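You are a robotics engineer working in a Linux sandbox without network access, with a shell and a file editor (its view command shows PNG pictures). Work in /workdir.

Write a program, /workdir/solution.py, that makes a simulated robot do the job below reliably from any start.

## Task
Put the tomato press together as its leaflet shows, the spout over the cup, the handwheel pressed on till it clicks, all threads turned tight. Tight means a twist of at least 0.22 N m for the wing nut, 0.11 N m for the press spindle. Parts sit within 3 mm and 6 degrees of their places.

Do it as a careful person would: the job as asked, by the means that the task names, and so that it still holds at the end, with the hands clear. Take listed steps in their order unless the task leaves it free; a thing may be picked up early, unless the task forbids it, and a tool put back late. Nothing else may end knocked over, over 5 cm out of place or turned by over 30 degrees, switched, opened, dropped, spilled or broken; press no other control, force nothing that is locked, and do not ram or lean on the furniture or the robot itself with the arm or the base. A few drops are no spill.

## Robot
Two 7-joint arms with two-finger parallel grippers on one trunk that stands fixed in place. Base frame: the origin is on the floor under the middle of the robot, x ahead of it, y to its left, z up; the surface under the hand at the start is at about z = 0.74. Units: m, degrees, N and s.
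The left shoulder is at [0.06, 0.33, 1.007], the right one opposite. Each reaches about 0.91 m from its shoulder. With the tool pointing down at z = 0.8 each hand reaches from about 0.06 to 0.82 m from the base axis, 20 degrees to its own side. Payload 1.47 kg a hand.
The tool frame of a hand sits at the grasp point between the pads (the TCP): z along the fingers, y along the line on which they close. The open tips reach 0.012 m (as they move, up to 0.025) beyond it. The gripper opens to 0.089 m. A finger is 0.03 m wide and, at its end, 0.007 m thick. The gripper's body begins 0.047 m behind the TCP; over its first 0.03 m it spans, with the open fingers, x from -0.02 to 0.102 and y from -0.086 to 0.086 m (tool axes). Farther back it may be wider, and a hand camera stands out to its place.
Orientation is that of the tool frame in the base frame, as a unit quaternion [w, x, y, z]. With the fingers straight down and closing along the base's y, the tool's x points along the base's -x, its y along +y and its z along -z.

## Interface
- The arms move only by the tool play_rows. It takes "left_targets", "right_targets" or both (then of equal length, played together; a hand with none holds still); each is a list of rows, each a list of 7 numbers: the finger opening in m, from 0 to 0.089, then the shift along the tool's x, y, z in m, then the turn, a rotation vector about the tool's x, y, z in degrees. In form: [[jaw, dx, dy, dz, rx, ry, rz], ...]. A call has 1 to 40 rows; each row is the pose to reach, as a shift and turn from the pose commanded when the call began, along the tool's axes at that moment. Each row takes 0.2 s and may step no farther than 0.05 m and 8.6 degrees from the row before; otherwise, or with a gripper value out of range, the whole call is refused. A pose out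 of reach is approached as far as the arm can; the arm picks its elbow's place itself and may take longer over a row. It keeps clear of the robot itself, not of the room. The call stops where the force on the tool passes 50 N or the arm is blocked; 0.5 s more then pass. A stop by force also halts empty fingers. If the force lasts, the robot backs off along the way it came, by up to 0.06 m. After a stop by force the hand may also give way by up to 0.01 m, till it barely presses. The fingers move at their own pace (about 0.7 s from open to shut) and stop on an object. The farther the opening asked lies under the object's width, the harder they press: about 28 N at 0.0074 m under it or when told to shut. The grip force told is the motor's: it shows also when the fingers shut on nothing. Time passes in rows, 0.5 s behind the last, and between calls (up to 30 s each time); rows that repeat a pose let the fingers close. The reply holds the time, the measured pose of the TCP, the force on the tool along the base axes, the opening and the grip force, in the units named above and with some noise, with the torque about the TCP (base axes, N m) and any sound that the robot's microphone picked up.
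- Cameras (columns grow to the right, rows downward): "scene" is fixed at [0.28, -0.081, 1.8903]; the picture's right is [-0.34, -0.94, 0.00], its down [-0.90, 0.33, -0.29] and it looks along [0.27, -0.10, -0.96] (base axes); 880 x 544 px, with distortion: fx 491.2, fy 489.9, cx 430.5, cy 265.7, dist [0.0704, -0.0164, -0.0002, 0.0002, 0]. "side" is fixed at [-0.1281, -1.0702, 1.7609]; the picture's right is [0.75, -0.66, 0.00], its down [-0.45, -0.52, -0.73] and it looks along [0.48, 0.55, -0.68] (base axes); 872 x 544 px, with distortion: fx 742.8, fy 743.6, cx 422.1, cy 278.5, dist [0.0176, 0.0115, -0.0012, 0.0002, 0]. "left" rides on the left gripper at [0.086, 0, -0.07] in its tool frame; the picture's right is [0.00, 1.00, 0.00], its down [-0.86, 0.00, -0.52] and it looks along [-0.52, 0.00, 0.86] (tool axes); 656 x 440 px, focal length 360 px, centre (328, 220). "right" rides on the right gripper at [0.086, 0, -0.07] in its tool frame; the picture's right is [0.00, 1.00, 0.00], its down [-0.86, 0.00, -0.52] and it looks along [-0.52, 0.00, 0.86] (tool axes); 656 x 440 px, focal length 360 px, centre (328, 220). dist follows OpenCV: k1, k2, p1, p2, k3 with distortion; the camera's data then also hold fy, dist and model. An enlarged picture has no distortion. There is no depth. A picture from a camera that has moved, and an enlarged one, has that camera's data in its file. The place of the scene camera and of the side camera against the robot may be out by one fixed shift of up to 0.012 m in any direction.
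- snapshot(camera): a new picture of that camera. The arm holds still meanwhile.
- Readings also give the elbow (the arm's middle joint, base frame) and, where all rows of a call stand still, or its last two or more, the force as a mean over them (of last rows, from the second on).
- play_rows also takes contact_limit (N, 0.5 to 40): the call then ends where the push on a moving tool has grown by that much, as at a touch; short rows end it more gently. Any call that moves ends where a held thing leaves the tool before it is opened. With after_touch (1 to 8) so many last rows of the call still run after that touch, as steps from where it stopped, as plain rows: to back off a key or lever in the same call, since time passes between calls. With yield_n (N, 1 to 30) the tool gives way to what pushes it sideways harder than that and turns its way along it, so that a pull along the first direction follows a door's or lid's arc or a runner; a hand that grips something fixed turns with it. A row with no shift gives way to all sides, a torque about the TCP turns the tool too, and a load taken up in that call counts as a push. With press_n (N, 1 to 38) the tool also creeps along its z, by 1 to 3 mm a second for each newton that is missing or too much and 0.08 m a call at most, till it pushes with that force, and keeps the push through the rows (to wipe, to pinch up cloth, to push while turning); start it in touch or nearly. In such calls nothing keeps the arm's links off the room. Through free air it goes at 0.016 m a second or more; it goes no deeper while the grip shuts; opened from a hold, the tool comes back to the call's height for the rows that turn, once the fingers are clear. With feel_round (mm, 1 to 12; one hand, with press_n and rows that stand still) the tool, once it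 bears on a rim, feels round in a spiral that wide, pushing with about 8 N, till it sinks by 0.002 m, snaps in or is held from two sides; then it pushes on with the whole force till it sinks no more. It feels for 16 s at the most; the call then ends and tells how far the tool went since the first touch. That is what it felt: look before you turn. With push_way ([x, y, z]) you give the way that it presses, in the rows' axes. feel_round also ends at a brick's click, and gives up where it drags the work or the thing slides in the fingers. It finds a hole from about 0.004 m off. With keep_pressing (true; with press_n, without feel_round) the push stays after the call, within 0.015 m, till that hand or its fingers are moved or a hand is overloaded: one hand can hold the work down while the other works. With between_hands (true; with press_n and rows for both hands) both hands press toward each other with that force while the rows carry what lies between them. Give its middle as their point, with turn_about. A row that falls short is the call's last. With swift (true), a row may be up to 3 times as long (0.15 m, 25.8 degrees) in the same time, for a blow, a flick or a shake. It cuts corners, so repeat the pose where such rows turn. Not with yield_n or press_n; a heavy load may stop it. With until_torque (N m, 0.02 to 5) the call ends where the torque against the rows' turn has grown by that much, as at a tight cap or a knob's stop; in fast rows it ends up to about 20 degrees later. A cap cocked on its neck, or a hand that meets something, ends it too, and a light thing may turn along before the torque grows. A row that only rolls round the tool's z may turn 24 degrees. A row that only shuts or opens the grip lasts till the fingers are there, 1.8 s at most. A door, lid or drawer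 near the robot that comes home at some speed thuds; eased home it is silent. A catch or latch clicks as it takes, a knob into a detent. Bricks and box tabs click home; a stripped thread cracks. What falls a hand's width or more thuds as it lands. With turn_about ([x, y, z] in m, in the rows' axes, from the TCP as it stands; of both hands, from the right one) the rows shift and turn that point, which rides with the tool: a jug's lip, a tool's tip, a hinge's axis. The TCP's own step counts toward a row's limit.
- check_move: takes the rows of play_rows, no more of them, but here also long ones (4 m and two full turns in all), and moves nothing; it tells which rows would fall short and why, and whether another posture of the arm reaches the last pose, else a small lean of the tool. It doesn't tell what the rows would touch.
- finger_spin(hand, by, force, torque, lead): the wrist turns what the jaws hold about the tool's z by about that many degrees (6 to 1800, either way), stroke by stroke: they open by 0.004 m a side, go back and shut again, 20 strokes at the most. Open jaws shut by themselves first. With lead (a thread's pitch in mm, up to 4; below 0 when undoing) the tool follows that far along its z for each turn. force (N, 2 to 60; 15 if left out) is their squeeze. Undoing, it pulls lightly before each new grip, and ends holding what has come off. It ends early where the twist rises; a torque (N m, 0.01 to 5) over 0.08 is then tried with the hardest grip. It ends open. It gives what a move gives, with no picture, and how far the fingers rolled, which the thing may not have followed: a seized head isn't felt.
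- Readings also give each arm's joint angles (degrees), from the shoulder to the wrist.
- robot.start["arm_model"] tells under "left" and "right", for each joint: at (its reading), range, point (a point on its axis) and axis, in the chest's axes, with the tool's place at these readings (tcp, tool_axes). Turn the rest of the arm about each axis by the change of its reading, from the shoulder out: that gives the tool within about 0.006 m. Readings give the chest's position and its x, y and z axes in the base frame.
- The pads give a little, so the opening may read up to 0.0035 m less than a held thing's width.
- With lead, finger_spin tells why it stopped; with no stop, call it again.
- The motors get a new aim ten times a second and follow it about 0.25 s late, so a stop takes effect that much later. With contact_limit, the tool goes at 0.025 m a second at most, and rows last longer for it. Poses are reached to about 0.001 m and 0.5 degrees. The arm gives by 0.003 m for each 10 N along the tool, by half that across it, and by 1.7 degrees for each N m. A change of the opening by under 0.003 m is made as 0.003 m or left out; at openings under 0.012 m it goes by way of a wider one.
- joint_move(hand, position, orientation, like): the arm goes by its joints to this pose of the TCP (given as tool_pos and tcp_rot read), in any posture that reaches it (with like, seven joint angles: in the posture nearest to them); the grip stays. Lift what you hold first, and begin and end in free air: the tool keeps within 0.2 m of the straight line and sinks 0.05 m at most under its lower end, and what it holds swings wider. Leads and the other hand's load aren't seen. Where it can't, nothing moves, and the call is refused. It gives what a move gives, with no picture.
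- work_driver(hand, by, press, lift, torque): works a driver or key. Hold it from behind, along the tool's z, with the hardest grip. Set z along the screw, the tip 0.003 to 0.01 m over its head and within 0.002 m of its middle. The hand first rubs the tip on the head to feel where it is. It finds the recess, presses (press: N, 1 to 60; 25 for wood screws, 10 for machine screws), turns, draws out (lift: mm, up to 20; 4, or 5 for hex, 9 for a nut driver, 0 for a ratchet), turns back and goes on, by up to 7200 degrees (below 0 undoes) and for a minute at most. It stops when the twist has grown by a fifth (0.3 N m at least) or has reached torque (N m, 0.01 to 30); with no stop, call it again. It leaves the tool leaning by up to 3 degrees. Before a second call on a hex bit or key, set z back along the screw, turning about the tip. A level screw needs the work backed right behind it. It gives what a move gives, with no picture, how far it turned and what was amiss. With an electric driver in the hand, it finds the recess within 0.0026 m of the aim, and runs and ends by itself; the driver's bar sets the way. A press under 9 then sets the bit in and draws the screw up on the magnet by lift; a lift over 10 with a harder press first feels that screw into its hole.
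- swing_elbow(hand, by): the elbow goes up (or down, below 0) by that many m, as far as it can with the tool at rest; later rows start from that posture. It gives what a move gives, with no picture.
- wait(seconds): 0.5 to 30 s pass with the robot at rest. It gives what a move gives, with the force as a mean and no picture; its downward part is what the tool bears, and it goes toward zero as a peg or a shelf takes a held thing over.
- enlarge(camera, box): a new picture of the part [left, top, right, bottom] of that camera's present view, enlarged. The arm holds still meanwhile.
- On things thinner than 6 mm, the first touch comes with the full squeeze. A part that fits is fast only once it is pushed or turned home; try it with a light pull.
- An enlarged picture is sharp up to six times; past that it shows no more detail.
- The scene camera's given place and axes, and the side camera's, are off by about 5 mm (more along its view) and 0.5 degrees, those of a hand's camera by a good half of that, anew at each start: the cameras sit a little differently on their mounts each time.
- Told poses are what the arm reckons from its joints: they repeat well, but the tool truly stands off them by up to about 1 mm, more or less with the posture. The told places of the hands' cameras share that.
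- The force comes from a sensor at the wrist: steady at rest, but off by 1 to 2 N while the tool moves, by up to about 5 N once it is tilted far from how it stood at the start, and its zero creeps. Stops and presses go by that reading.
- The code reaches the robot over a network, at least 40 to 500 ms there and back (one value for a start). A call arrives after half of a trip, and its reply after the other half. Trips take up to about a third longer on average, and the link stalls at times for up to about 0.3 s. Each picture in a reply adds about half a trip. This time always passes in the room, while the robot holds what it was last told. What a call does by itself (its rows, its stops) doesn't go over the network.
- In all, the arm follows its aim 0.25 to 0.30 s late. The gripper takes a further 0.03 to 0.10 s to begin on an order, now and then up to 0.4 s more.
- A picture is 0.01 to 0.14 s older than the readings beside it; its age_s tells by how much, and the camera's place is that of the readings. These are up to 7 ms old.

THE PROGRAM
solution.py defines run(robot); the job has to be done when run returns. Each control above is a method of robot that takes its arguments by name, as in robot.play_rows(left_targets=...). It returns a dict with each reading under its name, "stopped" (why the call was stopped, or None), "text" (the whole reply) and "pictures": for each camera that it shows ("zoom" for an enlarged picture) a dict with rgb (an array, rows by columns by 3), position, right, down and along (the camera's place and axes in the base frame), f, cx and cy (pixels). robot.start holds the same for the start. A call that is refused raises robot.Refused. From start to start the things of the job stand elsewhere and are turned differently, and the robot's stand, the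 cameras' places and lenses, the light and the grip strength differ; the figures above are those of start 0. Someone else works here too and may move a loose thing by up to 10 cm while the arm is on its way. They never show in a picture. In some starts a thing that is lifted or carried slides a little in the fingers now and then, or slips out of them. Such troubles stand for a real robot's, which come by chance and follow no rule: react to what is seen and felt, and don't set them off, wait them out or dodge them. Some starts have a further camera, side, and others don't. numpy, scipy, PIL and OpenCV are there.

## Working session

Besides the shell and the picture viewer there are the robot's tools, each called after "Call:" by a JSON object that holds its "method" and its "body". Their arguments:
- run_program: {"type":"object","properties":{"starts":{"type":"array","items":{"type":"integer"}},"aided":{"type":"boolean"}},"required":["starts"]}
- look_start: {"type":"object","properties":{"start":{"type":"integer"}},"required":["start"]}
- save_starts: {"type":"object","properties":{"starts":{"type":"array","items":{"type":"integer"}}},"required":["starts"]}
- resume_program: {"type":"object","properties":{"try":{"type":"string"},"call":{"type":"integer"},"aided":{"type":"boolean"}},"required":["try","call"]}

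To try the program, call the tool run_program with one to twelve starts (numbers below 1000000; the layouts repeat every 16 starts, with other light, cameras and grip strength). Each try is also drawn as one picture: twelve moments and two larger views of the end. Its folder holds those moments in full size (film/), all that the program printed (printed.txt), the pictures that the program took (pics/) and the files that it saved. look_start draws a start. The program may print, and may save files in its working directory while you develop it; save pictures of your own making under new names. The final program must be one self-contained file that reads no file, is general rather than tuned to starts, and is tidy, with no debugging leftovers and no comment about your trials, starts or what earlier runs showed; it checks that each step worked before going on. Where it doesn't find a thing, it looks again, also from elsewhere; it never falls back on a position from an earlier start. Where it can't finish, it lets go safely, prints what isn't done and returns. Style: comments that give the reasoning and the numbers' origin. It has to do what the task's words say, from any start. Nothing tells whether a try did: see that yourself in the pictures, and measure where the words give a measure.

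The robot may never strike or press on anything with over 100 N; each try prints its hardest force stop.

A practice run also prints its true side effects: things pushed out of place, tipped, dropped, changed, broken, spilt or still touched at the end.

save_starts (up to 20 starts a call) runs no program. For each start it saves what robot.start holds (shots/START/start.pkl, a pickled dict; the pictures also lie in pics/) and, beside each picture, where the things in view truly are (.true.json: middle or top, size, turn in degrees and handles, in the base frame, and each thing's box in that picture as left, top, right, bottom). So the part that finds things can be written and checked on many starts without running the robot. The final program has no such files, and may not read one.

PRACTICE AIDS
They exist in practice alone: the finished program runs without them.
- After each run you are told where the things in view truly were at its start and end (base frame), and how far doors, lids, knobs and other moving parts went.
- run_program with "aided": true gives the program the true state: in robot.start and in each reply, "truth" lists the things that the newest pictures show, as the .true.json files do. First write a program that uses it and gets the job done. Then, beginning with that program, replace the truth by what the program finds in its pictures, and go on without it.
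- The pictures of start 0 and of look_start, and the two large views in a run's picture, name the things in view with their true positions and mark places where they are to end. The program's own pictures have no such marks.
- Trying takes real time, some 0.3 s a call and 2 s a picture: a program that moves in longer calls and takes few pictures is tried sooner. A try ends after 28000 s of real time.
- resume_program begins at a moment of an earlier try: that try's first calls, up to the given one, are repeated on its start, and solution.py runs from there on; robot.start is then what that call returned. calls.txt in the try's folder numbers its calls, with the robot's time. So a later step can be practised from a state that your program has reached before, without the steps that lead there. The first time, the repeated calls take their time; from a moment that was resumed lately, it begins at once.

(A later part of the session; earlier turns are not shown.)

```bash
cd /workdir; cat src/a_math.py src/b_arm.py src/d_parts.py
```

```text
import functools
import itertools
from dataclasses import dataclass, field

import cv2
import numpy as np
from scipy.spatial.transform import Rotation

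# ---------------------------------------------------------------------------------------------
# Poses. All lengths are in mm and all angles in degrees. The frame is the robot's base frame
# raised to the table's nominal height, so z is the height over the table. A pose is a 4x4 matrix.
# ---------------------------------------------------------------------------------------------
TABLE_Z = 740.0
UP = np.array([0.0, 0.0, 1.0])


def from_metres(point):
    return np.asarray(point, float) * 1000 - TABLE_Z * UP


def pose(position=(0, 0, 0), turn=(0, 0, 0)):
    """A pose from a position and a rotation vector or matrix."""
    result = np.eye(4)
    result[:3, 3] = position
    result[:3, :3] = turn if np.ndim(turn) == 2 else Rotation.from_rotvec(turn, degrees=True).as_matrix()
    return result


def upright(x=0.0, y=0.0, z=0.0, yaw=0.0):
    return pose((x, y, z), (0, 0, yaw))


def inv(frame):
    return np.linalg.inv(frame)


def apply(frame, points):
    return np.asarray(points, float) @ frame[:3, :3].T + frame[:3, 3]


def placed_balls(frame, balls):
    """Balls are rows of x, y, z and radius."""
    return np.hstack([apply(frame, balls[:, :3]), balls[:, 3:]])


def shifted(frame, shift):
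    return pose(shift) @ frame


def raised(frame, height):
    return shifted(frame, height * UP)


def turn_vector(matrix):
    return Rotation.from_matrix(matrix[:3, :3]).as_rotvec(degrees=True)


def norm(vectors):
    return np.linalg.norm(vectors, axis=-1)


def unit(vectors):
    return vectors / (norm(vectors)[..., None] + 1e-12)


def heading(vector):
    return np.degrees(np.arctan2(vector[1], vector[0]))


def direction(angle):
    return np.array([np.cos(np.radians(angle)), np.sin(np.radians(angle)), 0.0])


def wrap(angle):
    return (angle + 180) % 360 - 180


def yaw_of(frame):
    return heading(frame[:3, 0])


def lean_of(frame):
    return np.degrees(np.arccos(np.clip(frame[2, 2], -1, 1)))


def tool_turn(yaw, tilt=0.0):
    """Fingers down with the camera on the side `yaw`, then tipped toward that side by `tilt`."""
    return upright(yaw=yaw) @ pose(turn=(0, -tilt, 0)) @ pose(turn=(180, 0, 0))


# ---------------------------------------------------------------------------------------------
# The arm. Link lengths and joint ranges are those of robot.start["arm_model"]; the left arm's
# readings count the odd joints the other way round.
# ---------------------------------------------------------------------------------------------
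SHOULDERS = {'left': np.array([60.0, 330, 267]), 'right': np.array([60.0, -330, 267])}
JOINT_SIGNS = {'left': np.array([-1, 1, -1, 1, -1, 1, -1]), 'right': np.ones(7)}
JOINT_LOW = np.array([-173, -114, -173, -1, -173, -93, -173])
JOINT_HIGH = np.array([173, 116, 173, 179, 173, 176, 173])
UPPER_ARM, FOREARM = np.array([52.5, 0, 293]), np.array([-77.5, 0, 342.5])
WRIST_TO_TCP = np.array([-76, 0, 246.8])
TOOL_FLIP = np.diag([-1.0, -1, 1])


def about(axis, radians):
    radians = np.asarray(radians)
    return Rotation.from_rotvec(radians[..., None] * np.eye(3)['xyz'.index(axis)]).as_matrix()


def forward(side, joints):
    """The poses of the forearm, at the elbow, and of the wrist for these joint readings."""
    q = np.radians(joints * JOINT_SIGNS[side])
    upper = about('z', q[0]) @ about('y', q[1]) @ about('z', q[2])
    lower = pose(SHOULDERS[side] + upper @ UPPER_ARM, upper @ about('y', q[3]))
    fork = lower @ pose(FOREARM, about('z', q[4]))
    return lower, fork, fork @ pose(turn=about('y', q[5]))


def reach_left(side, tool):
    """By how much the arm could stretch farther at this pose. The wrist can circle the tool's axis."""
    span = tool[:3, 3] - WRIST_TO_TCP[2] * tool[:3, 2] - SHOULDERS[side]
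    axial = span @ tool[:3, 2]
    radial = norm(span - axial * tool[:3, 2]) + WRIST_TO_TCP[0]
    return norm(UPPER_ARM) + norm(FOREARM) - np.hypot(axial, radial)


def posture(side, tool):
    """Joint readings for the pose with the elbow as nearly on top as may be, or None.

    For each value of the last joint the wrist's place is known, and the rest follows in closed form."""
    q7 = np.radians(np.arange(-172, 173, 2.0))
    last = tool[:3, :3] @ TOOL_FLIP @ about('z', -q7)
    span = tool[:3, 3] - last @ WRIST_TO_TCP - SHOULDERS[side]
    bend = (norm(span) ** 2 - norm(UPPER_ARM) ** 2 - norm(FOREARM) ** 2) / (2 * norm(UPPER_ARM) * norm(FOREARM))
    q4 = np.arccos(np.clip(bend, -1, 1)) + np.arctan2(*UPPER_ARM[::2]) - np.arctan2(*FOREARM[::2])
    in_lower, in_last = about('y', -q4) @ UPPER_ARM + FOREARM, np.einsum('nji,nj->ni', last, span)
    sine = -in_last[:, 1] / in_lower[:, 0]
    q5 = np.arcsin(np.clip(sine, -1, 1))
    q6 = np.arctan2(in_lower[:, 0] * np.cos(q5), in_lower[:, 2]) - np.arctan2(in_last[:, 0], in_last[:, 2])
    upper = last @ about('y', -q6) @ about('z', -q5) @ about('y', -q4)
    options = []
    for sign in (1, -1):
        q1 = np.arctan2(sign * upper[:, 1, 2], sign * upper[:, 0, 2])
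        q2 = sign * np.arccos(np.clip(upper[:, 2, 2], -1, 1))
        q3 = np.arctan2(sign * upper[:, 2, 1], -sign * upper[:, 2, 0])
        joints = wrap(np.degrees(np.stack([q1, q2, q3, q4, q5, q6, q7], 1))) * JOINT_SIGNS[side]
        options.extend(joints[(bend < 1) & (abs(sine) < 1) & ((joints > JOINT_LOW) & (joints < JOINT_HIGH)).all(1)])
    if not options:
        return None
    options = np.array(options)
    twist = ((options[:, [0, 2, 4]] / (120, 60, 60)) ** 2).sum(1) + (np.maximum(abs(options[:, 6]) - 140, 0) / 30) ** 2
    return options[twist.argmin()] if twist.min() < 4 else None


def tip_length(opening):
    """How far the finger tips stand beyond the TCP: 12 mm when open, swinging out on 55 mm links."""
    return np.sqrt(55 ** 2 - (opening / 2 - 9) ** 2) - 30.04


@functools.cache
def gripper_balls(opening, reach):
    """The gripper as balls (x, y, z, radius) in the tool frame, with its finger tips at z = `reach`."""
    pad, balls = opening / 2, []
    for side in (1, -1):
        # The finger is a plate of 30 x 40 x 7 mm with a rib on its back; thin links lead to the knuckle.
        for behind, x in itertools.product((1, 8, 16, 24, 32, 39), (-14, -7, 0, 7, 14)):
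            back = 11 if abs(x) < 8 and behind > 1 else 6
            balls += [(x, side * (pad + y), reach - behind, 1) for y in (1, back)]
        links = ((8, 44), (10, 56), (18, 50), (26, 57), (34, 66), (35, 78), (20, 86))
        balls += [(0, side * (pad + y), reach - behind, 8) for y, behind in links]
    for z, x, y in itertools.product((-57, -75, -95, -115, -135), (-1, 1), range(-40, 41, 16)):
        balls.append((x * (13 - (z + 57) * 0.18), y, z, 10))
    balls += [(-41, 0, z, 18) for z in (-107, -91)]                        # the box opposite the camera
    balls += [(87, 0, -78, 21), (70, 0, -95, 9), (58, 0, -103, 9), (46, 0, -111, 9)]  # the camera and its stalk
    balls += [(0, 0, z, 44) for z in range(-160, -270, -25)]               # flange and wrist housing
    return np.array(balls, float)


def arm_balls(side, joints):
    """Forearm and wrist as balls. The forearm's last link bows out to the arm's own side to carry the wrist."""
    lower, fork, wrist = forward(side, joints)
    bow = np.array([(0, 0, -160, 44), (0, 22, -120, 44), (0, 45, -80, 42), (0, 58, -40, 42), (0, 58, 0, 42), (0, 25, 0, 42)])
    return np.vstack([placed_balls(lower, np.array([(0, 0, 0, 70), *((FOREARM[0], 0, z, 50) for z in range(0, 161, 40))])),
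                      placed_balls(fork, bow * (1, 1 if side == 'left' else -1, 1, 1)),
                      placed_balls(wrist, np.array([(x, 0, 0, 46) for x in (0, -38, WRIST_TO_TCP[0])]))])


# ---------------------------------------------------------------------------------------------
# The parts, as measured in calibrated pictures of the hand cameras. Each has its origin in the
# middle of its underside, as it stands in the finished press.
# ---------------------------------------------------------------------------------------------
ROD_Y, ROD_TOP, PEDESTAL_TOP, RING_X = 94.0, 213.7, 80.0, -106.0


def rim(radius, z, x=0.0, y=0.0, up=1, out=1, keep=None):
    """Edge samples of a circle between a face that looks `up` and a wall that looks `out`.

    A sample is a point, its tangent, the normals of its two faces and the radius of a round side."""
    angles = np.linspace(0, 2 * np.pi, int(np.clip(3 * radius, 24, 90)), endpoint=False)
    radial = np.stack([np.cos(angles), np.sin(angles), 0 * angles], 1)
    edges = np.hstack([radial * radius + (x, y, z), np.cross(UP, radial), 0 * radial + up * UP, out * radial,
                       0 * radial[:, :1]])
    return edges if keep is None else edges[keep(edges[:, 0], edges[:, 1])]


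def line(start, end, radius=0.0, step=2.5):
    """Edge samples of a straight edge or, with a radius, of both outlines of a cylinder."""
    start, end = np.array(start, float), np.array(end, float)
    return np.array([[*point, *unit(end - start), *np.zeros(6), side] for side in {radius, -radius}
                     for point in np.linspace(start, end, max(3, int(norm(end - start) / step)))])


def both_sides(*edges):
    """The edges and their mirror images across y = 0."""
    edges = np.vstack(edges)
    return np.vstack([edges, edges * ([1, -1, 1] * 4 + [1])])


def moved(edges, frame):
    vectors = [edges[:, k:k + 3] @ frame[:3, :3].T for k in (3, 6, 9)]
    return np.hstack([apply(frame, edges[:, :3]), *vectors, edges[:, 12:]])


def disc(radius, low, high, x=0.0, y=0.0, bore=-1e3):
    """A solid is its pose, its half sizes, the radius that widens its footprint and that of its bore."""
    return upright(x, y, (low + high) / 2), (0, 0, (high - low) / 2), radius, bore


def block(xs, ys, zs, frame=np.eye(4)):
    corners = np.array([xs, ys, zs], float)
    return frame @ pose(corners.mean(1)), abs(corners[:, 1] - corners[:, 0]) / 2, 0.0, -1e3


@dataclass
class Grip:
    tool: np.ndarray     # the tool's pose in the part's frame
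    width: float         # what the jaws read when they hold
    gap: float           # their opening on the way in
    cost: float
    final: bool          # good enough to mount the part with, not just to move it over the table


def pinches(places, width, gap, depths, tilts=range(0, 51, 10), final_tilt=50, cost=0.0, across=(0, 6, 11)):
    """Grips that close along y at each of `places`.

    Tilting about the closing axis leaves the pads flat on the part and adds reach. The place is met
    by a point `depth` behind the tips; for low parts it lies `across` toward the corner that dips."""
    return [Grip(place @ tool_turn(0, tilt) @ pose((np.sign(tilt) * aside, 0, depth - tip_length(width))), width, gap,
                 cost + abs(tilt) / 50 + aside / 20 + rank / 2, abs(tilt) <= final_tilt)
            for place, tilt, (rank, depth), aside in itertools.product(places, tilts, enumerate(depths), across)
            if tilt or not aside]


def lying(lean, z, height):
    """A rest pose that leans by `lean` and has the point z of the part's axis `height` over the table."""
    return pose(height * UP, (0, lean, 0)) @ upright(z=-z)


@dataclass
class Kind:
    name: str
    edges: np.ndarray
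    face: np.ndarray                 # samples on faces that look up, to check the colour
    paint: str
    solids: list
    grips: list = field(default_factory=list)
    repeat: int = 0                  # it looks the same after this turn about its axis; 0 for a round part
    rests: tuple = (np.eye(4),)      # how it may rest, the usual way first
    score: float = 0.5               # least correlation to count as found; look-alikes stay below
    count: int = 1

    def __post_init__(self):
        self.middle = (self.edges[:, :3].min(0) + self.edges[:, :3].max(0)) / 2 * UP
        self.radius = norm(self.edges[:, :3] - self.middle).max()


BASE = Kind('base', np.vstack([
    rim(47.95, PEDESTAL_TOP), rim(30.45, 16, RING_X), rim(26.3, 16, RING_X),
    both_sides(rim(4.25, ROD_TOP, y=ROD_Y), rim(9.85, PEDESTAL_TOP, y=ROD_Y), *(
        line((*a, 9), (*b, 9), step=6) for a, b in (((55.5, 0), (55.5, 98)), ((36, 118), (-38, 118)),
                                                    ((-54, 111), (-135, 40)), ((-140.5, 26), (-140.5, 0)))))]),
    rim(30, PEDESTAL_TOP), 'red',
    [block((-50, 56), (-118, 118), (0, 10)), block((-95, 0), (-100, 100), (0, 10)), disc(45, 0, 16, -98),
     disc(48, 0, PEDESTAL_TOP), *(disc(r, 0, top, y=y) for r, top in ((10, 80), (5.2, ROD_TOP)) for y in (ROD_Y, -ROD_Y))],
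    repeat=360, score=0.25)
# The leaflet is an A3 sheet on a stand that leans back by 30 degrees; its origin is on its lower edge.
LEAFLET = Kind('leaflet', both_sides(line((0, 0, 4.5), (0, 208, 4.5), step=8), line((2, 210, 8), (60, 210, 108), step=4)),
               line((10, -180, 22), (10, 180, 22), step=10), 'grey',
               [block((0, 140), (-214, 214), (-100, 325), pose(4.5 * UP, (0, 30, 0))), block((0, 230), (-214, 214), (0, 5))],
               repeat=360, score=0.6)
RACK = Kind('rack', np.vstack([
    both_sides(line((-97, 49.7, 21.5), (97, 49.7, 21.5), step=6), line((99.3, 0, 21.5), (99.3, 48, 21.5), step=6),
               line((-99.3, 0, 21.5), (-99.3, 48, 21.5), step=6), rim(12.5, 33.3, -54.5, 27)),
    rim(8.4, 21.5, 70, -25), rim(5.5, 21.5, 12, -25), rim(9, 125.5, 15.5, 28), rim(9, 125.5, 72.5, 28)]),
    rim(9, 33.3, -54.5, 27), 'grey',
    [block((-100, 100), (-50, 50), (0, 22)), *(block((-74, -35), (y - 5.5, y + 5.5), (0, 31)) for y in (27, -27))],
    repeat=360, score=0.35)

CUP = Kind('cup', np.vstack([rim(28, 60), rim(26.25, 60)]), rim(27.1, 60), 'grey', [disc(28, 0, 60)],
           pinches([upright(z=48)], 56, 72, (14, 8)))
SIEVE = Kind('sieve', np.vstack([rim(29, 21), rim(22, 21)]), rim(25.5, 21), 'grey', [disc(29, 16, 21), disc(24, 0, 16)],
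             pinches([upright(z=18.5)], 58, 72, (9, 6)))
PAN = Kind('pan', np.vstack([*(rim(r, 22, keep=lambda x, y: x > -70) for r in (74.75, 71.75)), both_sides(
    rim(6, 3, y=ROD_Y), line((-100, 13.5, 22), (-76, 13.5, 22)), line((-100, 10.5, 22), (-76, 10.5, 22)),
    line((14, 82, 3), (14, 107, 3)), line((-14, 82, 3), (-14, 107, 3)), line((-13, 108, 3), (13, 108, 3)))]),
    rim(40, 3), 'grey',
    [disc(74.75, 0, 22, bore=71.75), disc(72, 0, 3), block((-100, -73), (-13.5, 13.5), (0, 22)),
     block((-14, 14), (-108, 108), (0, 3)), *(disc(4.7, 0, 8, *(60 * direction(a))[:2]) for a in range(45, 360, 90))],
    pinches([upright(-91, 0, 12, yaw) for yaw in (0, 180)], 27, 38, (9.5, 7), (0, 10), across=(0,))
    + pinches([upright(yaw=a) @ upright(0, y, 13) for a in range(0, 360, 15) for y in (72.5, -72.5)], 4.5, 13, (8,),
              (0, 10), -1, 1.0, (0,)),
    repeat=360, score=0.42)
TRAY = Kind('tray', np.vstack([rim(56, 18), rim(53.75, 18)]), rim(47, 4), 'grey',
            [disc(56, 0, 18, bore=53.5), disc(56, 0, 4)],
            pinches([upright(0, y, 13.5) for y in (53.7, -53.7)], 4.6, 13, (7, 5), (0, 10, 20), across=(0, 6)))
BASKET = Kind('basket', np.vstack([rim(51.5, 72), rim(49, 72)]), rim(50.25, 72), 'grey', [disc(51.5, 0, 72, bore=49)],
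              pinches([upright(0, y, 59) for y in (49.1, -49.1)], 4.8, 14, (16,), (0, 10, 20, 30), across=(0,)))
PLATE = Kind('plate', np.vstack([rim(11, 83), rim(6.5, 83), rim(47, 4.5)[::2]]), rim(35, 6), 'red',
             [disc(47, 0, 6), disc(11, 0, 83)], pinches([upright(z=76)], 22, 36, (14, 7)))
PAD = Kind('pad', np.vstack([rim(12, 17.5), rim(13, 7, up=-1), line((0, 0, 8), (0, 0, 16), 13, 1.5)]), rim(5, 15), 'yellow',
           [disc(13, 7, 17.5), disc(5, 0, 7)], pinches([upright(z=12)], 26, 38, (7, 5), range(-50, 51, 10)),
           rests=(np.eye(4), lying(49, 12, 13.2)), score=0.4)
TUBE = Kind('tube', np.vstack([rim(9, 104), rim(6.5, 104)]), rim(7.7, 104), 'grey', [disc(9, 0, 104)],
            pinches([upright(z=94)], 18, 30, (14,), across=(0,)), rests=(upright(z=21.5),), score=0.62, count=2)
BEAM = Kind('crossbeam', both_sides(
    line((16, 0, 16), (16, 110, 16), step=4), line((-16, 0, 16), (-16, 110, 16), step=4),
    line((-14, 112, 16), (14, 112, 16)), rim(5.45, 16, y=ROD_Y), rim(8.25, 16, keep=lambda x, y: y > 0)),
    line((0, 20, 16), (0, 80, 16), 9), 'red', [block((-16, 16), (-112, 112), (0, 16))],
    pinches([upright(z=9, yaw=90)], 32, 44, (7, 5), range(0, 41, 10)),
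    repeat=180, score=0.48)
# Grips near the beam's ends cannot lift its 0.39 kg but will do to slide it. They may also lean across it for reach.
BEAM_DRAGS = [grip for y, roll in itertools.product((95, -95, 75, -75), range(-15, 16, 5))
              for grip in pinches([upright(0, y, 9 + abs(roll) / 2.6, 90) @ pose(turn=(roll, 0, 0))], 32, 42, (6, 4.5),
                                  range(0, 51, 10), cost=(roll / 8) ** 2 + (95 - abs(y)) / 40)]
WASHER = Kind('washer', np.vstack([rim(12.5, 2.5), rim(5.5, 2.5)]), rim(9, 2.5), 'grey', [disc(12.5, 0, 2.5)],
              pinches([upright(z=1.25)], 25, 36, (6.5, 4.5), (0, 10, 20, 30)), rests=(upright(z=30.8),), count=2)
NUT = Kind('wing nut', np.vstack([*(rim(r, 11.7, keep=lambda x, y: abs(y) > 2.4) for r in (10, 6.25)), both_sides(
    *(line((12 * s, 1.8, 21), (19 * s, 1.8, 21), step=1.2) for s in (1, -1)))]), rim(8.1, 11.7), 'grey',
    [disc(10, 0, 11.7), block((-21, 21), (-2, 2), (3, 22))],
    pinches([upright(z=8)], 20, 32, (6, 4), final_tilt=30)
    + pinches([upright(z=8, yaw=a) for a in (20, -20, 40, -40)], 20, 40, (6, 4), final_tilt=-1, cost=1.0),
    repeat=180, score=0.45, count=2)
SPINDLE = Kind('spindle', np.vstack([
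    rim(15, 56), rim(15, 44, up=-1), rim(4.5, 69), rim(6.5, 0, up=-1), line((0, 0, 45), (0, 0, 55), 15, 1.5),
    line((0, 0, 58), (0, 0, 67), 5.5, 1.5), line((0, 0, 2), (0, 0, 42), 7.5)]), line((0, 0, 5), (0, 0, 60)), 'grey',
    [disc(8, 0, 44), disc(15, 44, 56), disc(5.5, 56, 69)],
    pinches([upright(z=50)], 30, 44, (9, 6), range(-80, 81, 10), 50), rests=(lying(80, 50, 15.8),), score=0.31)
WHEEL = Kind('handwheel', np.vstack([*(rim(39.5, 5.5) + np.eye(13)[12] * side for side in (5.5, -5.5)),
                                     rim(13.5, 25), rim(10.5, 28.2)]), rim(39.5, 11), 'grey',
             [disc(45, 0, 11, bore=34), disc(40, 0, 8), disc(13.5, 0, 28.2)], pinches([upright(z=19)], 27, 39, (8, 6)))
# The more telling shapes come first, so that what they cover is not taken for one of the later ones.
LOOSE_KINDS = (PAN, TRAY, BASKET, WHEEL, PLATE, BEAM, CUP, SIEVE, TUBE, WASHER, PAD, SPINDLE, NUT)


@dataclass(eq=False)
class Part:
    kind: Kind
    pose: np.ndarray
    mounted: bool = False

    @property
    def middle(self):
        return apply(self.pose, self.kind.middle)
```

```bash
cd /workdir; cat src/e_plan.py src/f_hand.py
```

```text
# ---------------------------------------------------------------------------------------------
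# Planning. Once the base is found, the world frame is its frame: x away from the robot, y along
# the line of the rods.
# ---------------------------------------------------------------------------------------------
WORK_AREA = np.array([350, 570])   # half sizes of this job's share of the bench
LIFT = 35.0      # this much higher, the fingers are clear of the part in any grip
RELEASE = 5.0    # the jaws open by this much to let go
# The table, the wall behind it, and room for whatever the neighbours keep on either side.
ROOM = [block((-380, 400), (-2000, 580), (-100, 0)), block((390, 600), (-2000, 2000), (0, 1500)),
        block((-200, 400), (590, 2000), (0, 130)), block((130, 400), (-2000, -610), (0, 330))]


class Obstacles:
    def __init__(self, parts, solids=()):
        solids = [*solids, *((part.pose @ solid[0], *solid[1:]) for part in parts for solid in part.kind.solids)]
        frames, self.half, self.radius, self.bore = (np.array(column, float) for column in zip(*solids))
        self.frames = inv(frames)

    def clearance(self, balls):
        """The least distance between any of the balls (x, y, z, radius) and any solid."""
        local = self.frames[:, :3, :3] @ balls[:, :3].T + self.frames[:, :3, 3:]
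        x, y, z = (abs(local) - self.half[..., None]).transpose(1, 0, 2)

        def combined(a, b):
            return np.hypot(np.maximum(a, 0), np.maximum(b, 0)) + np.minimum(np.maximum(a, b), 0)

        across = np.maximum(combined(x, y) - self.radius[:, None], self.bore[:, None] - np.hypot(x, y))
        return (combined(across, z) - balls[:, 3]).min()


def outline_balls(kind):
    """Points on the part's solids, close enough together for the margins kept while carrying."""
    points = []
    for frame, (x, y, z), radius, _ in kind.solids:
        if radius:
            ring = [radius * direction(a) for a in np.linspace(0, 360, int(radius / 2) + 6, endpoint=False)]
        else:
            ring = [(a, b, 0) for a in np.linspace(-x, x, int(x / 7) + 2) for b in np.linspace(-y, y, int(y / 7) + 2)]
        points += [apply(frame, ring + height * UP) for height in np.linspace(-z, z, int(z / 12) + 2)]
    return np.pad(np.vstack(points), ((0, 0), (0, 1)))


@dataclass
class Move:
    cost: float
    hand: 'Hand'
    grip: Grip
    start: np.ndarray         # the part's pose when taken and when put down, each turned about
    goal: np.ndarray = None   # its own axis the way that suits the hand
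    drag: tuple = None        # length and turn, if the part is slid rather than carried


def alike(kind, frame):
    """All the poses in which the part is the same as at `frame`, in steps of 15 degrees for round ones."""
    return [frame @ upright(yaw=yaw) for yaw in range(0, 360, kind.repeat or 15)]


def turned_rests(kind, rest, step=None):
    """The rest pose at all yaws that differ; by default in steps that move the part's far points by 3 mm."""
    span = 360 if lean_of(rest) > 5 else kind.repeat or 1
    return [upright(yaw=yaw) @ rest for yaw in np.arange(0, span, step or min(10, np.degrees(3 / kind.radius)))]


def easiest(hand, kind, grip, frames, opening, hover, others, budget):
    """Of the poses `frames` of a part, the one where the hand holds it most easily: (cost, pose) or None."""
    ranked = []
    for frame in frames:
        tool = frame @ grip.tool
        slack = min(hand.reach_left(tool), hand.reach_left(raised(tool, hover)))
        twist = abs(hand.twist(tool))
        if slack > 2 and twist < 150 and tool[2, 2] < -0.5:
            ranked.append((4 * (1 + tool[2, 2]) + max(0, 1 - slack / 25) ** 2 + (twist / 200) ** 2, frame))
    gripper, best = gripper_balls(opening, tip_length(grip.width)), None
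    table = Obstacles([], ROOM)
    for cost, frame in sorted(ranked, key=lambda entry: entry[0]):
        if cost >= budget:
            break
        tool = frame @ grip.tool
        balls = placed_balls(tool, gripper)
        # The table and the part itself are known to a few tenths of a mm; other things deserve a wider berth.
        if table.clearance(balls) < 1 or Obstacles([Part(kind, frame)]).clearance(balls) < 0.7:
            continue
        room = others.clearance(balls)
        joints = hand.posture(tool) if room > 0.5 else None
        if joints is None:
            continue
        arm_room = others.clearance(hand.arm_balls(joints))
        cost += 2 * max(0, 1 - room / 8) ** 2 + 2 * max(0, 1 - arm_room / 30) ** 2
        if arm_room > 10 and cost < budget:
            best, budget = (cost, frame), cost
    return best


def ways_to_take(hands, part, grips, obstacles):
    """The easiest moves without a goal for each grip and hand, the easiest first."""
    kind, moves = part.kind, []
    starts = alike(kind, part.pose)
    for grip, hand in itertools.product(sorted(grips, key=lambda grip: grip.cost), hands):
        # Ways far worse than the best can still be the only ones that suit the goal, but there is a limit.
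        budget = min([move.cost + 6 for move in moves] + [20]) - grip.cost
        take = easiest(hand, kind, grip, starts, grip.gap, LIFT, obstacles, budget)
        if take:
            moves.append(Move(grip.cost + take[0], hand, grip, take[1]))
    return sorted(moves, key=lambda move: move.cost)


def completed(takes, kind, goals, hover, obstacles):
    """The easiest of `takes` that can also lower the part from `hover` above one of `goals`, or None."""
    best, goals = None, [frame for goal in goals for frame in alike(kind, goal)]
    for take in takes:
        budget = (best.cost if best else 25) - take.cost
        put = budget > 0 and easiest(take.hand, kind, take.grip, goals, take.grip.width + RELEASE, hover, obstacles, budget)
        if put:
            best = Move(take.cost + put[0], take.hand, take.grip, take.start, put[1])
    return best


def plan_move(hands, part, goals, hover, others):
    """The easiest way for one hand to take the part and mount it, or None."""
    obstacles, grips = Obstacles(others), [grip for grip in part.kind.grips if grip.final]
    return completed(ways_to_take(hands, part, grips, obstacles), part.kind, goals, hover, obstacles)


def plan_stopover(hands, part, goals, hover, others):
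    """A move to a free spot of the table from where the part can be mounted, or None.

    It serves to change hands, or to trade a cramped or far-reaching grip for a proper one."""
    kind, rest = part.kind, part.kind.rests[0]
    obstacles, outline = Obstacles(others), outline_balls(kind)
    takes = ways_to_take(hands, part, kind.grips, obstacles)
    if not takes:
        return None
    spots, best = [], None
    for x, y, frame in itertools.product(range(-320, -60, 30), range(-450, 451, 30), turned_rests(kind, rest, 45)):
        spot = shifted(frame, (x, y, 0))
        balls = placed_balls(spot, outline)
        room = obstacles.clearance(balls * (1, 1, 0, 1) + (0, 0, 5, 0))
        if room > 15 and (abs(balls[:, :2]) < WORK_AREA).all():
            spots.append((max(0, 60 - room) / 20 + np.hypot(x + 220, y) / 200, spot))
    for cost, spot in sorted(spots, key=lambda entry: entry[0])[:60]:
        there = completed(takes, kind, [spot], LIFT, obstacles)
        onward = there and plan_move(hands, Part(kind, spot), goals, hover, others)
        if onward:
            there.cost += cost + onward.cost
            best = there if best is None or there.cost < best.cost else best
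        if best and best.cost < takes[0].cost + cost + 4:
            break
    return best


def trailing(take, length, turn):
    """The beam's poses as its gripped end is drawn `length` mm, `turn` degrees off its axis, and it swings in behind."""
    end = take.start @ upright(0, take.grip.tool[1, 3])
    way = upright(yaw=turn)[:3, :3] @ unit(end[:3, 3] - take.start[:3, 3])
    return [shifted(end @ upright(yaw=turn * share), way * length * share) @ inv(end) @ take.start
            for share in np.linspace(0, 1, int(length / 15))[1:]]


def plan_drag(hands, part, goals, hover, others):
    """A way to slide the beam out of a gap, to where a hand can take it by its middle, or None."""
    obstacles, outline = Obstacles(others), outline_balls(BEAM)
    takes = ways_to_take(hands, part, BEAM_DRAGS, obstacles)
    # The best grip at either end for either hand: the others would meet the same things on the way.
    takes = {(take.hand, round(take.start[1, 1] * np.sign(take.grip.tool[1, 3]))): take for take in takes[::-1]}.values()
    best = None
    for take, turn, length in itertools.product(takes, (0, 15, -15, 30, -30, 45, -45), (120, 170, 240, 320)):
        hand, grip, cost = take.hand, take.grip, take.cost + length / 300
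        path = trailing(take, length, turn)
        balls = np.vstack([outline, placed_balls(grip.tool, gripper_balls(grip.gap, tip_length(grip.width)))])
        if best and cost > best.cost or min(hand.reach_left(frame @ grip.tool) for frame in path) < 2:
            continue
        room = min(obstacles.clearance(placed_balls(frame, balls)) - min(5, k) for k, frame in enumerate(path))
        joints = [hand.posture(frame @ grip.tool) for frame in path[::2]] if room > 0 else [None]
        if all(q is not None and obstacles.clearance(hand.arm_balls(q)) > 15 for q in joints):
            onward = plan_move(hands, Part(BEAM, path[-1]), goals, hover, others)
            if onward and (best is None or cost + onward.cost < best.cost):
                best = Move(cost + onward.cost, hand, grip, take.start, path[-1], (length, turn))
    return best


# ---------------------------------------------------------------------------------------------
# One arm: its moves and its pictures.
# ---------------------------------------------------------------------------------------------
OPEN = 89.0
CLUTTER_TOP = 150.0   # over all that lies loose: a tube in the rack ends at 126


class Trouble(Exception):
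    """Something did not go as planned; the message says what was seen or felt."""


def between(start, end, pace):
    """Poses along a straight line, `pace` mm and 7.5 degrees apart at most (a row may turn by 8.6)."""
    step = inv(start) @ end
    count = int(np.ceil(max(norm(step[:3, 3]) / pace, norm(turn_vector(step)) / 7.5, 0.5)))
    return [start @ pose(step[:3, 3] * k / count, turn_vector(step) * k / count) for k in range(1, count + 1)]


def aimed_at(point, distance, turn, above_axis=0.0):
    """The tool pose with this orientation that has `point` in the picture's middle, or so many degrees over it."""
    ray = pose(turn=(above_axis, 0, 0))[:3, 2]
    return shifted(pose(turn=turn[:3, :3]), point - turn[:3, :3] @ apply(CAMERA_MOUNT, distance * ray))


class Hand:
    """One arm with its gripper and camera. Its poses are in the world frame."""

    def __init__(self, robot, side):
        self.robot, self.side = robot, side
        self.sign = 1 if side == 'left' else -1
        self.to_world = np.eye(4)       # from the frame that this arm's readings are in
        self.mount_error = np.eye(4)    # from the camera's true pose to its told one
        self.table_colour = np.zeros(3)
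        self.jaws = OPEN                # the opening asked for
        self.load = np.zeros((0, 4))    # what it holds, as balls in the tool frame
        picture = robot.start['pictures'][side]
        self.focal, self.size = picture['f'], np.array(picture['rgb'].shape[1::-1])
        self.read(robot.start)

    def read(self, reply):
        def reading(name):
            return np.array(reply[f'{self.side}_{name}'], float)

        self.told = pose(from_metres(reading('tool_pos')), Rotation.from_quat(np.roll(reading('tcp_rot'), -1)).as_matrix())
        self.joints, self.opening = reading('joint angles'), float(reading('width')) * 1000
        self.force, self.torque = reading('ft_force'), reading('ft_torque')
        self.reply = reply
        return reply.get('stopped')

    @property
    def pose(self):
        return self.to_world @ self.told

    @property
    def shoulder(self):
        return apply(self.to_world, SHOULDERS[self.side])

    @property
    def home(self):
        """Out to its own side, off the table and out of the other arm's way."""
        return self.to_world @ shifted(tool_turn(50 * self.sign), (250, 560 * self.sign, 360))

    def reach_left(self, tool):
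        return reach_left(self.side, inv(self.to_world) @ tool)

    def posture(self, tool):
        return posture(self.side, inv(self.to_world) @ tool)

    def bearing(self, point):
        return heading(point - self.shoulder)

    def twist(self, tool):
        """About what the last joint has to turn by; it ends at 175, where the camera faces the shoulder."""
        return wrap(heading(tool[:3, 1]) + 90 - self.bearing(tool[:3, 3]))

    def arm_balls(self, joints):
        return placed_balls(self.to_world, arm_balls(self.side, joints))

    def balls(self):
        return np.vstack([gripper_balls(round(self.opening), round(tip_length(self.opening))), self.load])

    def within_reach(self, tool, slack=10):
        """The pose, drawn toward the shoulder till the arm has that much stretch left."""
        for _ in range(20):
            missing = slack - self.reach_left(tool)
            if missing > 0.1:
                tool = shifted(tool, -missing * direction(self.bearing(tool[:3, 3])))
        return tool

    def play(self, rows, **options):
        """Play rows of (shift, turn) along the tool's axes. Returns why the robot stopped, or None."""
        rows = [[self.jaws / 1000, *np.divide(row[:3], 1000), *row[3:]] for row in rows]
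        return self.read(self.robot.play_rows(**{f'{self.side}_targets': np.array(rows).tolist()}, **options))

    def move(self, *goals, pace=40, hold=0, **options):
        """Go straight from pose to pose, `pace` mm a row, and rest for `hold` rows.

        Rows count from the pose last commanded. Reckoning them from the measured pose instead takes
        out whatever the arm has sagged or stuck by."""
        poses = [step for a, b in zip((self.pose, *goals), goals) for step in between(a, b, pace)] + [goals[-1]] * hold
        for first in range(0, len(poses), 22):   # so a call turns by less than half a turn
            if first and norm((self.pose - poses[first - 1])[:3, 3]) > 9:
                raise Trouble(f'the {self.side} arm fell short of its path')
            steps = inv(self.pose) @ np.array(poses[first:first + 22])
            stopped = self.play([(*step[:3, 3], *turn_vector(step)) for step in steps], **options)
            if stopped:
                return stopped
        return None

    def go(self, *goals, **how):
        """A move through free air, where any stop is trouble."""
        stopped = self.move(*goals, **how)
        if stopped:
            raise Trouble(f'the {self.side} arm stopped: {stopped}')

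    def settle(self, goal, pace=10):
        """Get to a pose nearby as exactly as the joints' friction lets it: to about 0.3 mm."""
        for _ in range(3):
            self.go(goal, pace=pace, hold=2)
            miss = inv(goal) @ self.pose
            if norm(miss[:3, 3]) < 0.35 and norm(turn_vector(miss)) < 0.25:
                return
        if norm(miss[:3, 3]) > 2.5:
            raise Trouble(f'the {self.side} arm stays {norm(miss[:3, 3]):.0f} mm off its aim')

    def set_jaws(self, opening):
        self.jaws = float(np.clip(opening, 0, OPEN))
        return self.move(self.pose, hold=1)

    def swing_to(self, goal):
        """Go by the joints, into the posture that the plans assume."""
        told, joints = inv(self.to_world) @ goal, self.posture(goal)
        self.read(self.robot.joint_move(
            hand=self.side, position=((told[:3, 3] + TABLE_Z * UP) / 1000).tolist(), like=joints.tolist(),
            orientation=np.roll(Rotation.from_matrix(told[:3, :3]).as_quat(), 1).tolist()))

    def mind_elbow(self, goal, obstacles):
        """Rows let the elbow drift aside. Raise it if the forearm would then come close to something at `goal`."""
        balls = placed_balls(pose((goal - self.pose)[:3, 3]), self.arm_balls(self.joints))
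        if obstacles.clearance(balls) < 35:
            self.read(self.robot.swing_elbow(hand=self.side, by=0.15))
            log(f'  elbow {obstacles.clearance(balls):.0f} ->', obstacles.clearance(placed_balls(pose((goal - self.pose)[:3, 3]), self.arm_balls(self.joints))), self.joints, self.posture(self.pose))  #DBG

    def arc(self, start, end, pace):
        """Poses from one to the other that circle the shoulder and keep the last joint off its end."""
        def polar(tool):
            offset = tool[:3, 3] - self.shoulder
            local = upright(yaw=-heading(offset)) @ tool
            swing = unit(np.cross(-UP, local[:3, 2])) * (180 - lean_of(local))
            return np.array([heading(offset), norm(offset[:2]), offset[2], yaw_of(pose(turn=-swing) @ local), *swing])

        a, b = polar(start), polar(end)
        change = b - a
        length = np.hypot(np.radians(change[0]) * max(a[1], b[1]), norm(change[1:3]))
        count = int(np.ceil(max(length / pace, (abs(change[0] + change[3]) + norm(change[4:])) / 7, 0.5)))
        return [pose(self.shoulder) @ upright(yaw=p[0]) @ pose((p[1], 0, p[2]), p[4:]) @ tool_turn(p[3])
                for p in np.linspace(a, b, count + 1)[1:]]

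    def travel(self, goal, obstacles):
        """Up, across and down to `goal`, at the lowest height that passes everything by 25 mm."""
        start, balls, pace = self.pose, self.balls(), 30 if len(self.load) else 38
        ends = [placed_balls(tool, balls) for tool in (start, goal)]
        floor = max(start[2, 3], goal[2, 3])
        if norm((goal - start)[:2, 3]) > 100:
            # Things may have been moved since they were seen, so long ways lead over all of them.
            floor = max(floor, *(CLUTTER_TOP + tool[2, 3] - end[:, 2].min() for tool, end in zip((start, goal), ends)))
        slack = min(10, self.reach_left(start), self.reach_left(goal))
        paths = []
        for height in np.arange(floor, floor + 300, 25):
            corners = [start, *(raised(tool, height - tool[2, 3]) for tool in (start, goal)), goal]
            path = [self.within_reach(tool, slack) for a, b in zip(corners, corners[1:]) if not np.allclose(a, b)
                    for tool in self.arc(a, b, pace)]
            lack = 0.0
            for tool in path:
                # Straight over either end the way is as free as the end itself, however tight that is.
                here = placed_balls(tool, balls)
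                margin = min(25, *(norm((here - end)[:, :2]).max() - 3 for end in ends))
                if margin > 0:
                    joints = self.posture(tool)
                    here = here if joints is None else np.vstack([here, self.arm_balls(joints)])
                    lack = max(lack, margin / 2 + max(margin - 12.5, 0) - obstacles.clearance(here))
            paths.append((lack, path))
            if not lack:
                break
        lack, path = min(paths, key=lambda entry: entry[0])
        if lack > 20:
            raise Trouble(f'there is no free way for the {self.side} arm')
        self.go(*path, goal, hold=1)
        log(f'  travel {self.side} {goal[:3, 3].round()} top {max(t[2, 3] for t in [goal] + path):.0f} lack {lack:.0f} miss {(self.pose - goal)[:3, 3].round(1)} slack {self.reach_left(goal):.0f} elbow {forward(self.side, self.joints)[0][2, 3]:.0f}/{0 if self.posture(goal) is None else forward(self.side, self.posture(goal))[0][2, 3]:.0f} armroom {obstacles.clearance(self.arm_balls(self.joints)):.0f} q7 {self.joints[6]:.0f}')  #DBG

    def picture(self, box=None):
        if box is None:
            return View(self.robot.snapshot(camera=self.side)['pictures'][self.side], self)
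        return View(self.robot.enlarge(camera=self.side, box=[int(edge) for edge in box])['pictures']['zoom'], self)

    def close_up(self, points, margin):
        """An enlarged picture of these points and `margin` mm round them; past 6 times it gains nothing."""
        local = apply(inv(self.pose @ CAMERA_MOUNT), points)
        depth = np.maximum(local[:, 2:], 20)
        low, high = (np.clip((local[:, :2] + side * margin) / depth * self.focal + self.size / 2, 0, self.size)
                     for side in (-1, 1))
        low, high = low.min(0), high.max(0)
        size = self.size * np.clip(((high - low) / self.size).max(), 1 / 6, 1)
        corner = np.clip((low + high - size) / 2, 0, self.size - size)
        return self.picture([*corner, *(corner + size)])

    def quarters(self):
        """The whole view in four enlarged pictures, which overlap so that no rim is lost on a seam."""
        size = 0.54 * self.size
        corners = np.array([(0, 0), (1, 0), (0, 1), (1, 1)]) * (self.size - size)
        return [self.picture([*corner, *(corner + size)]) for corner in corners]
```

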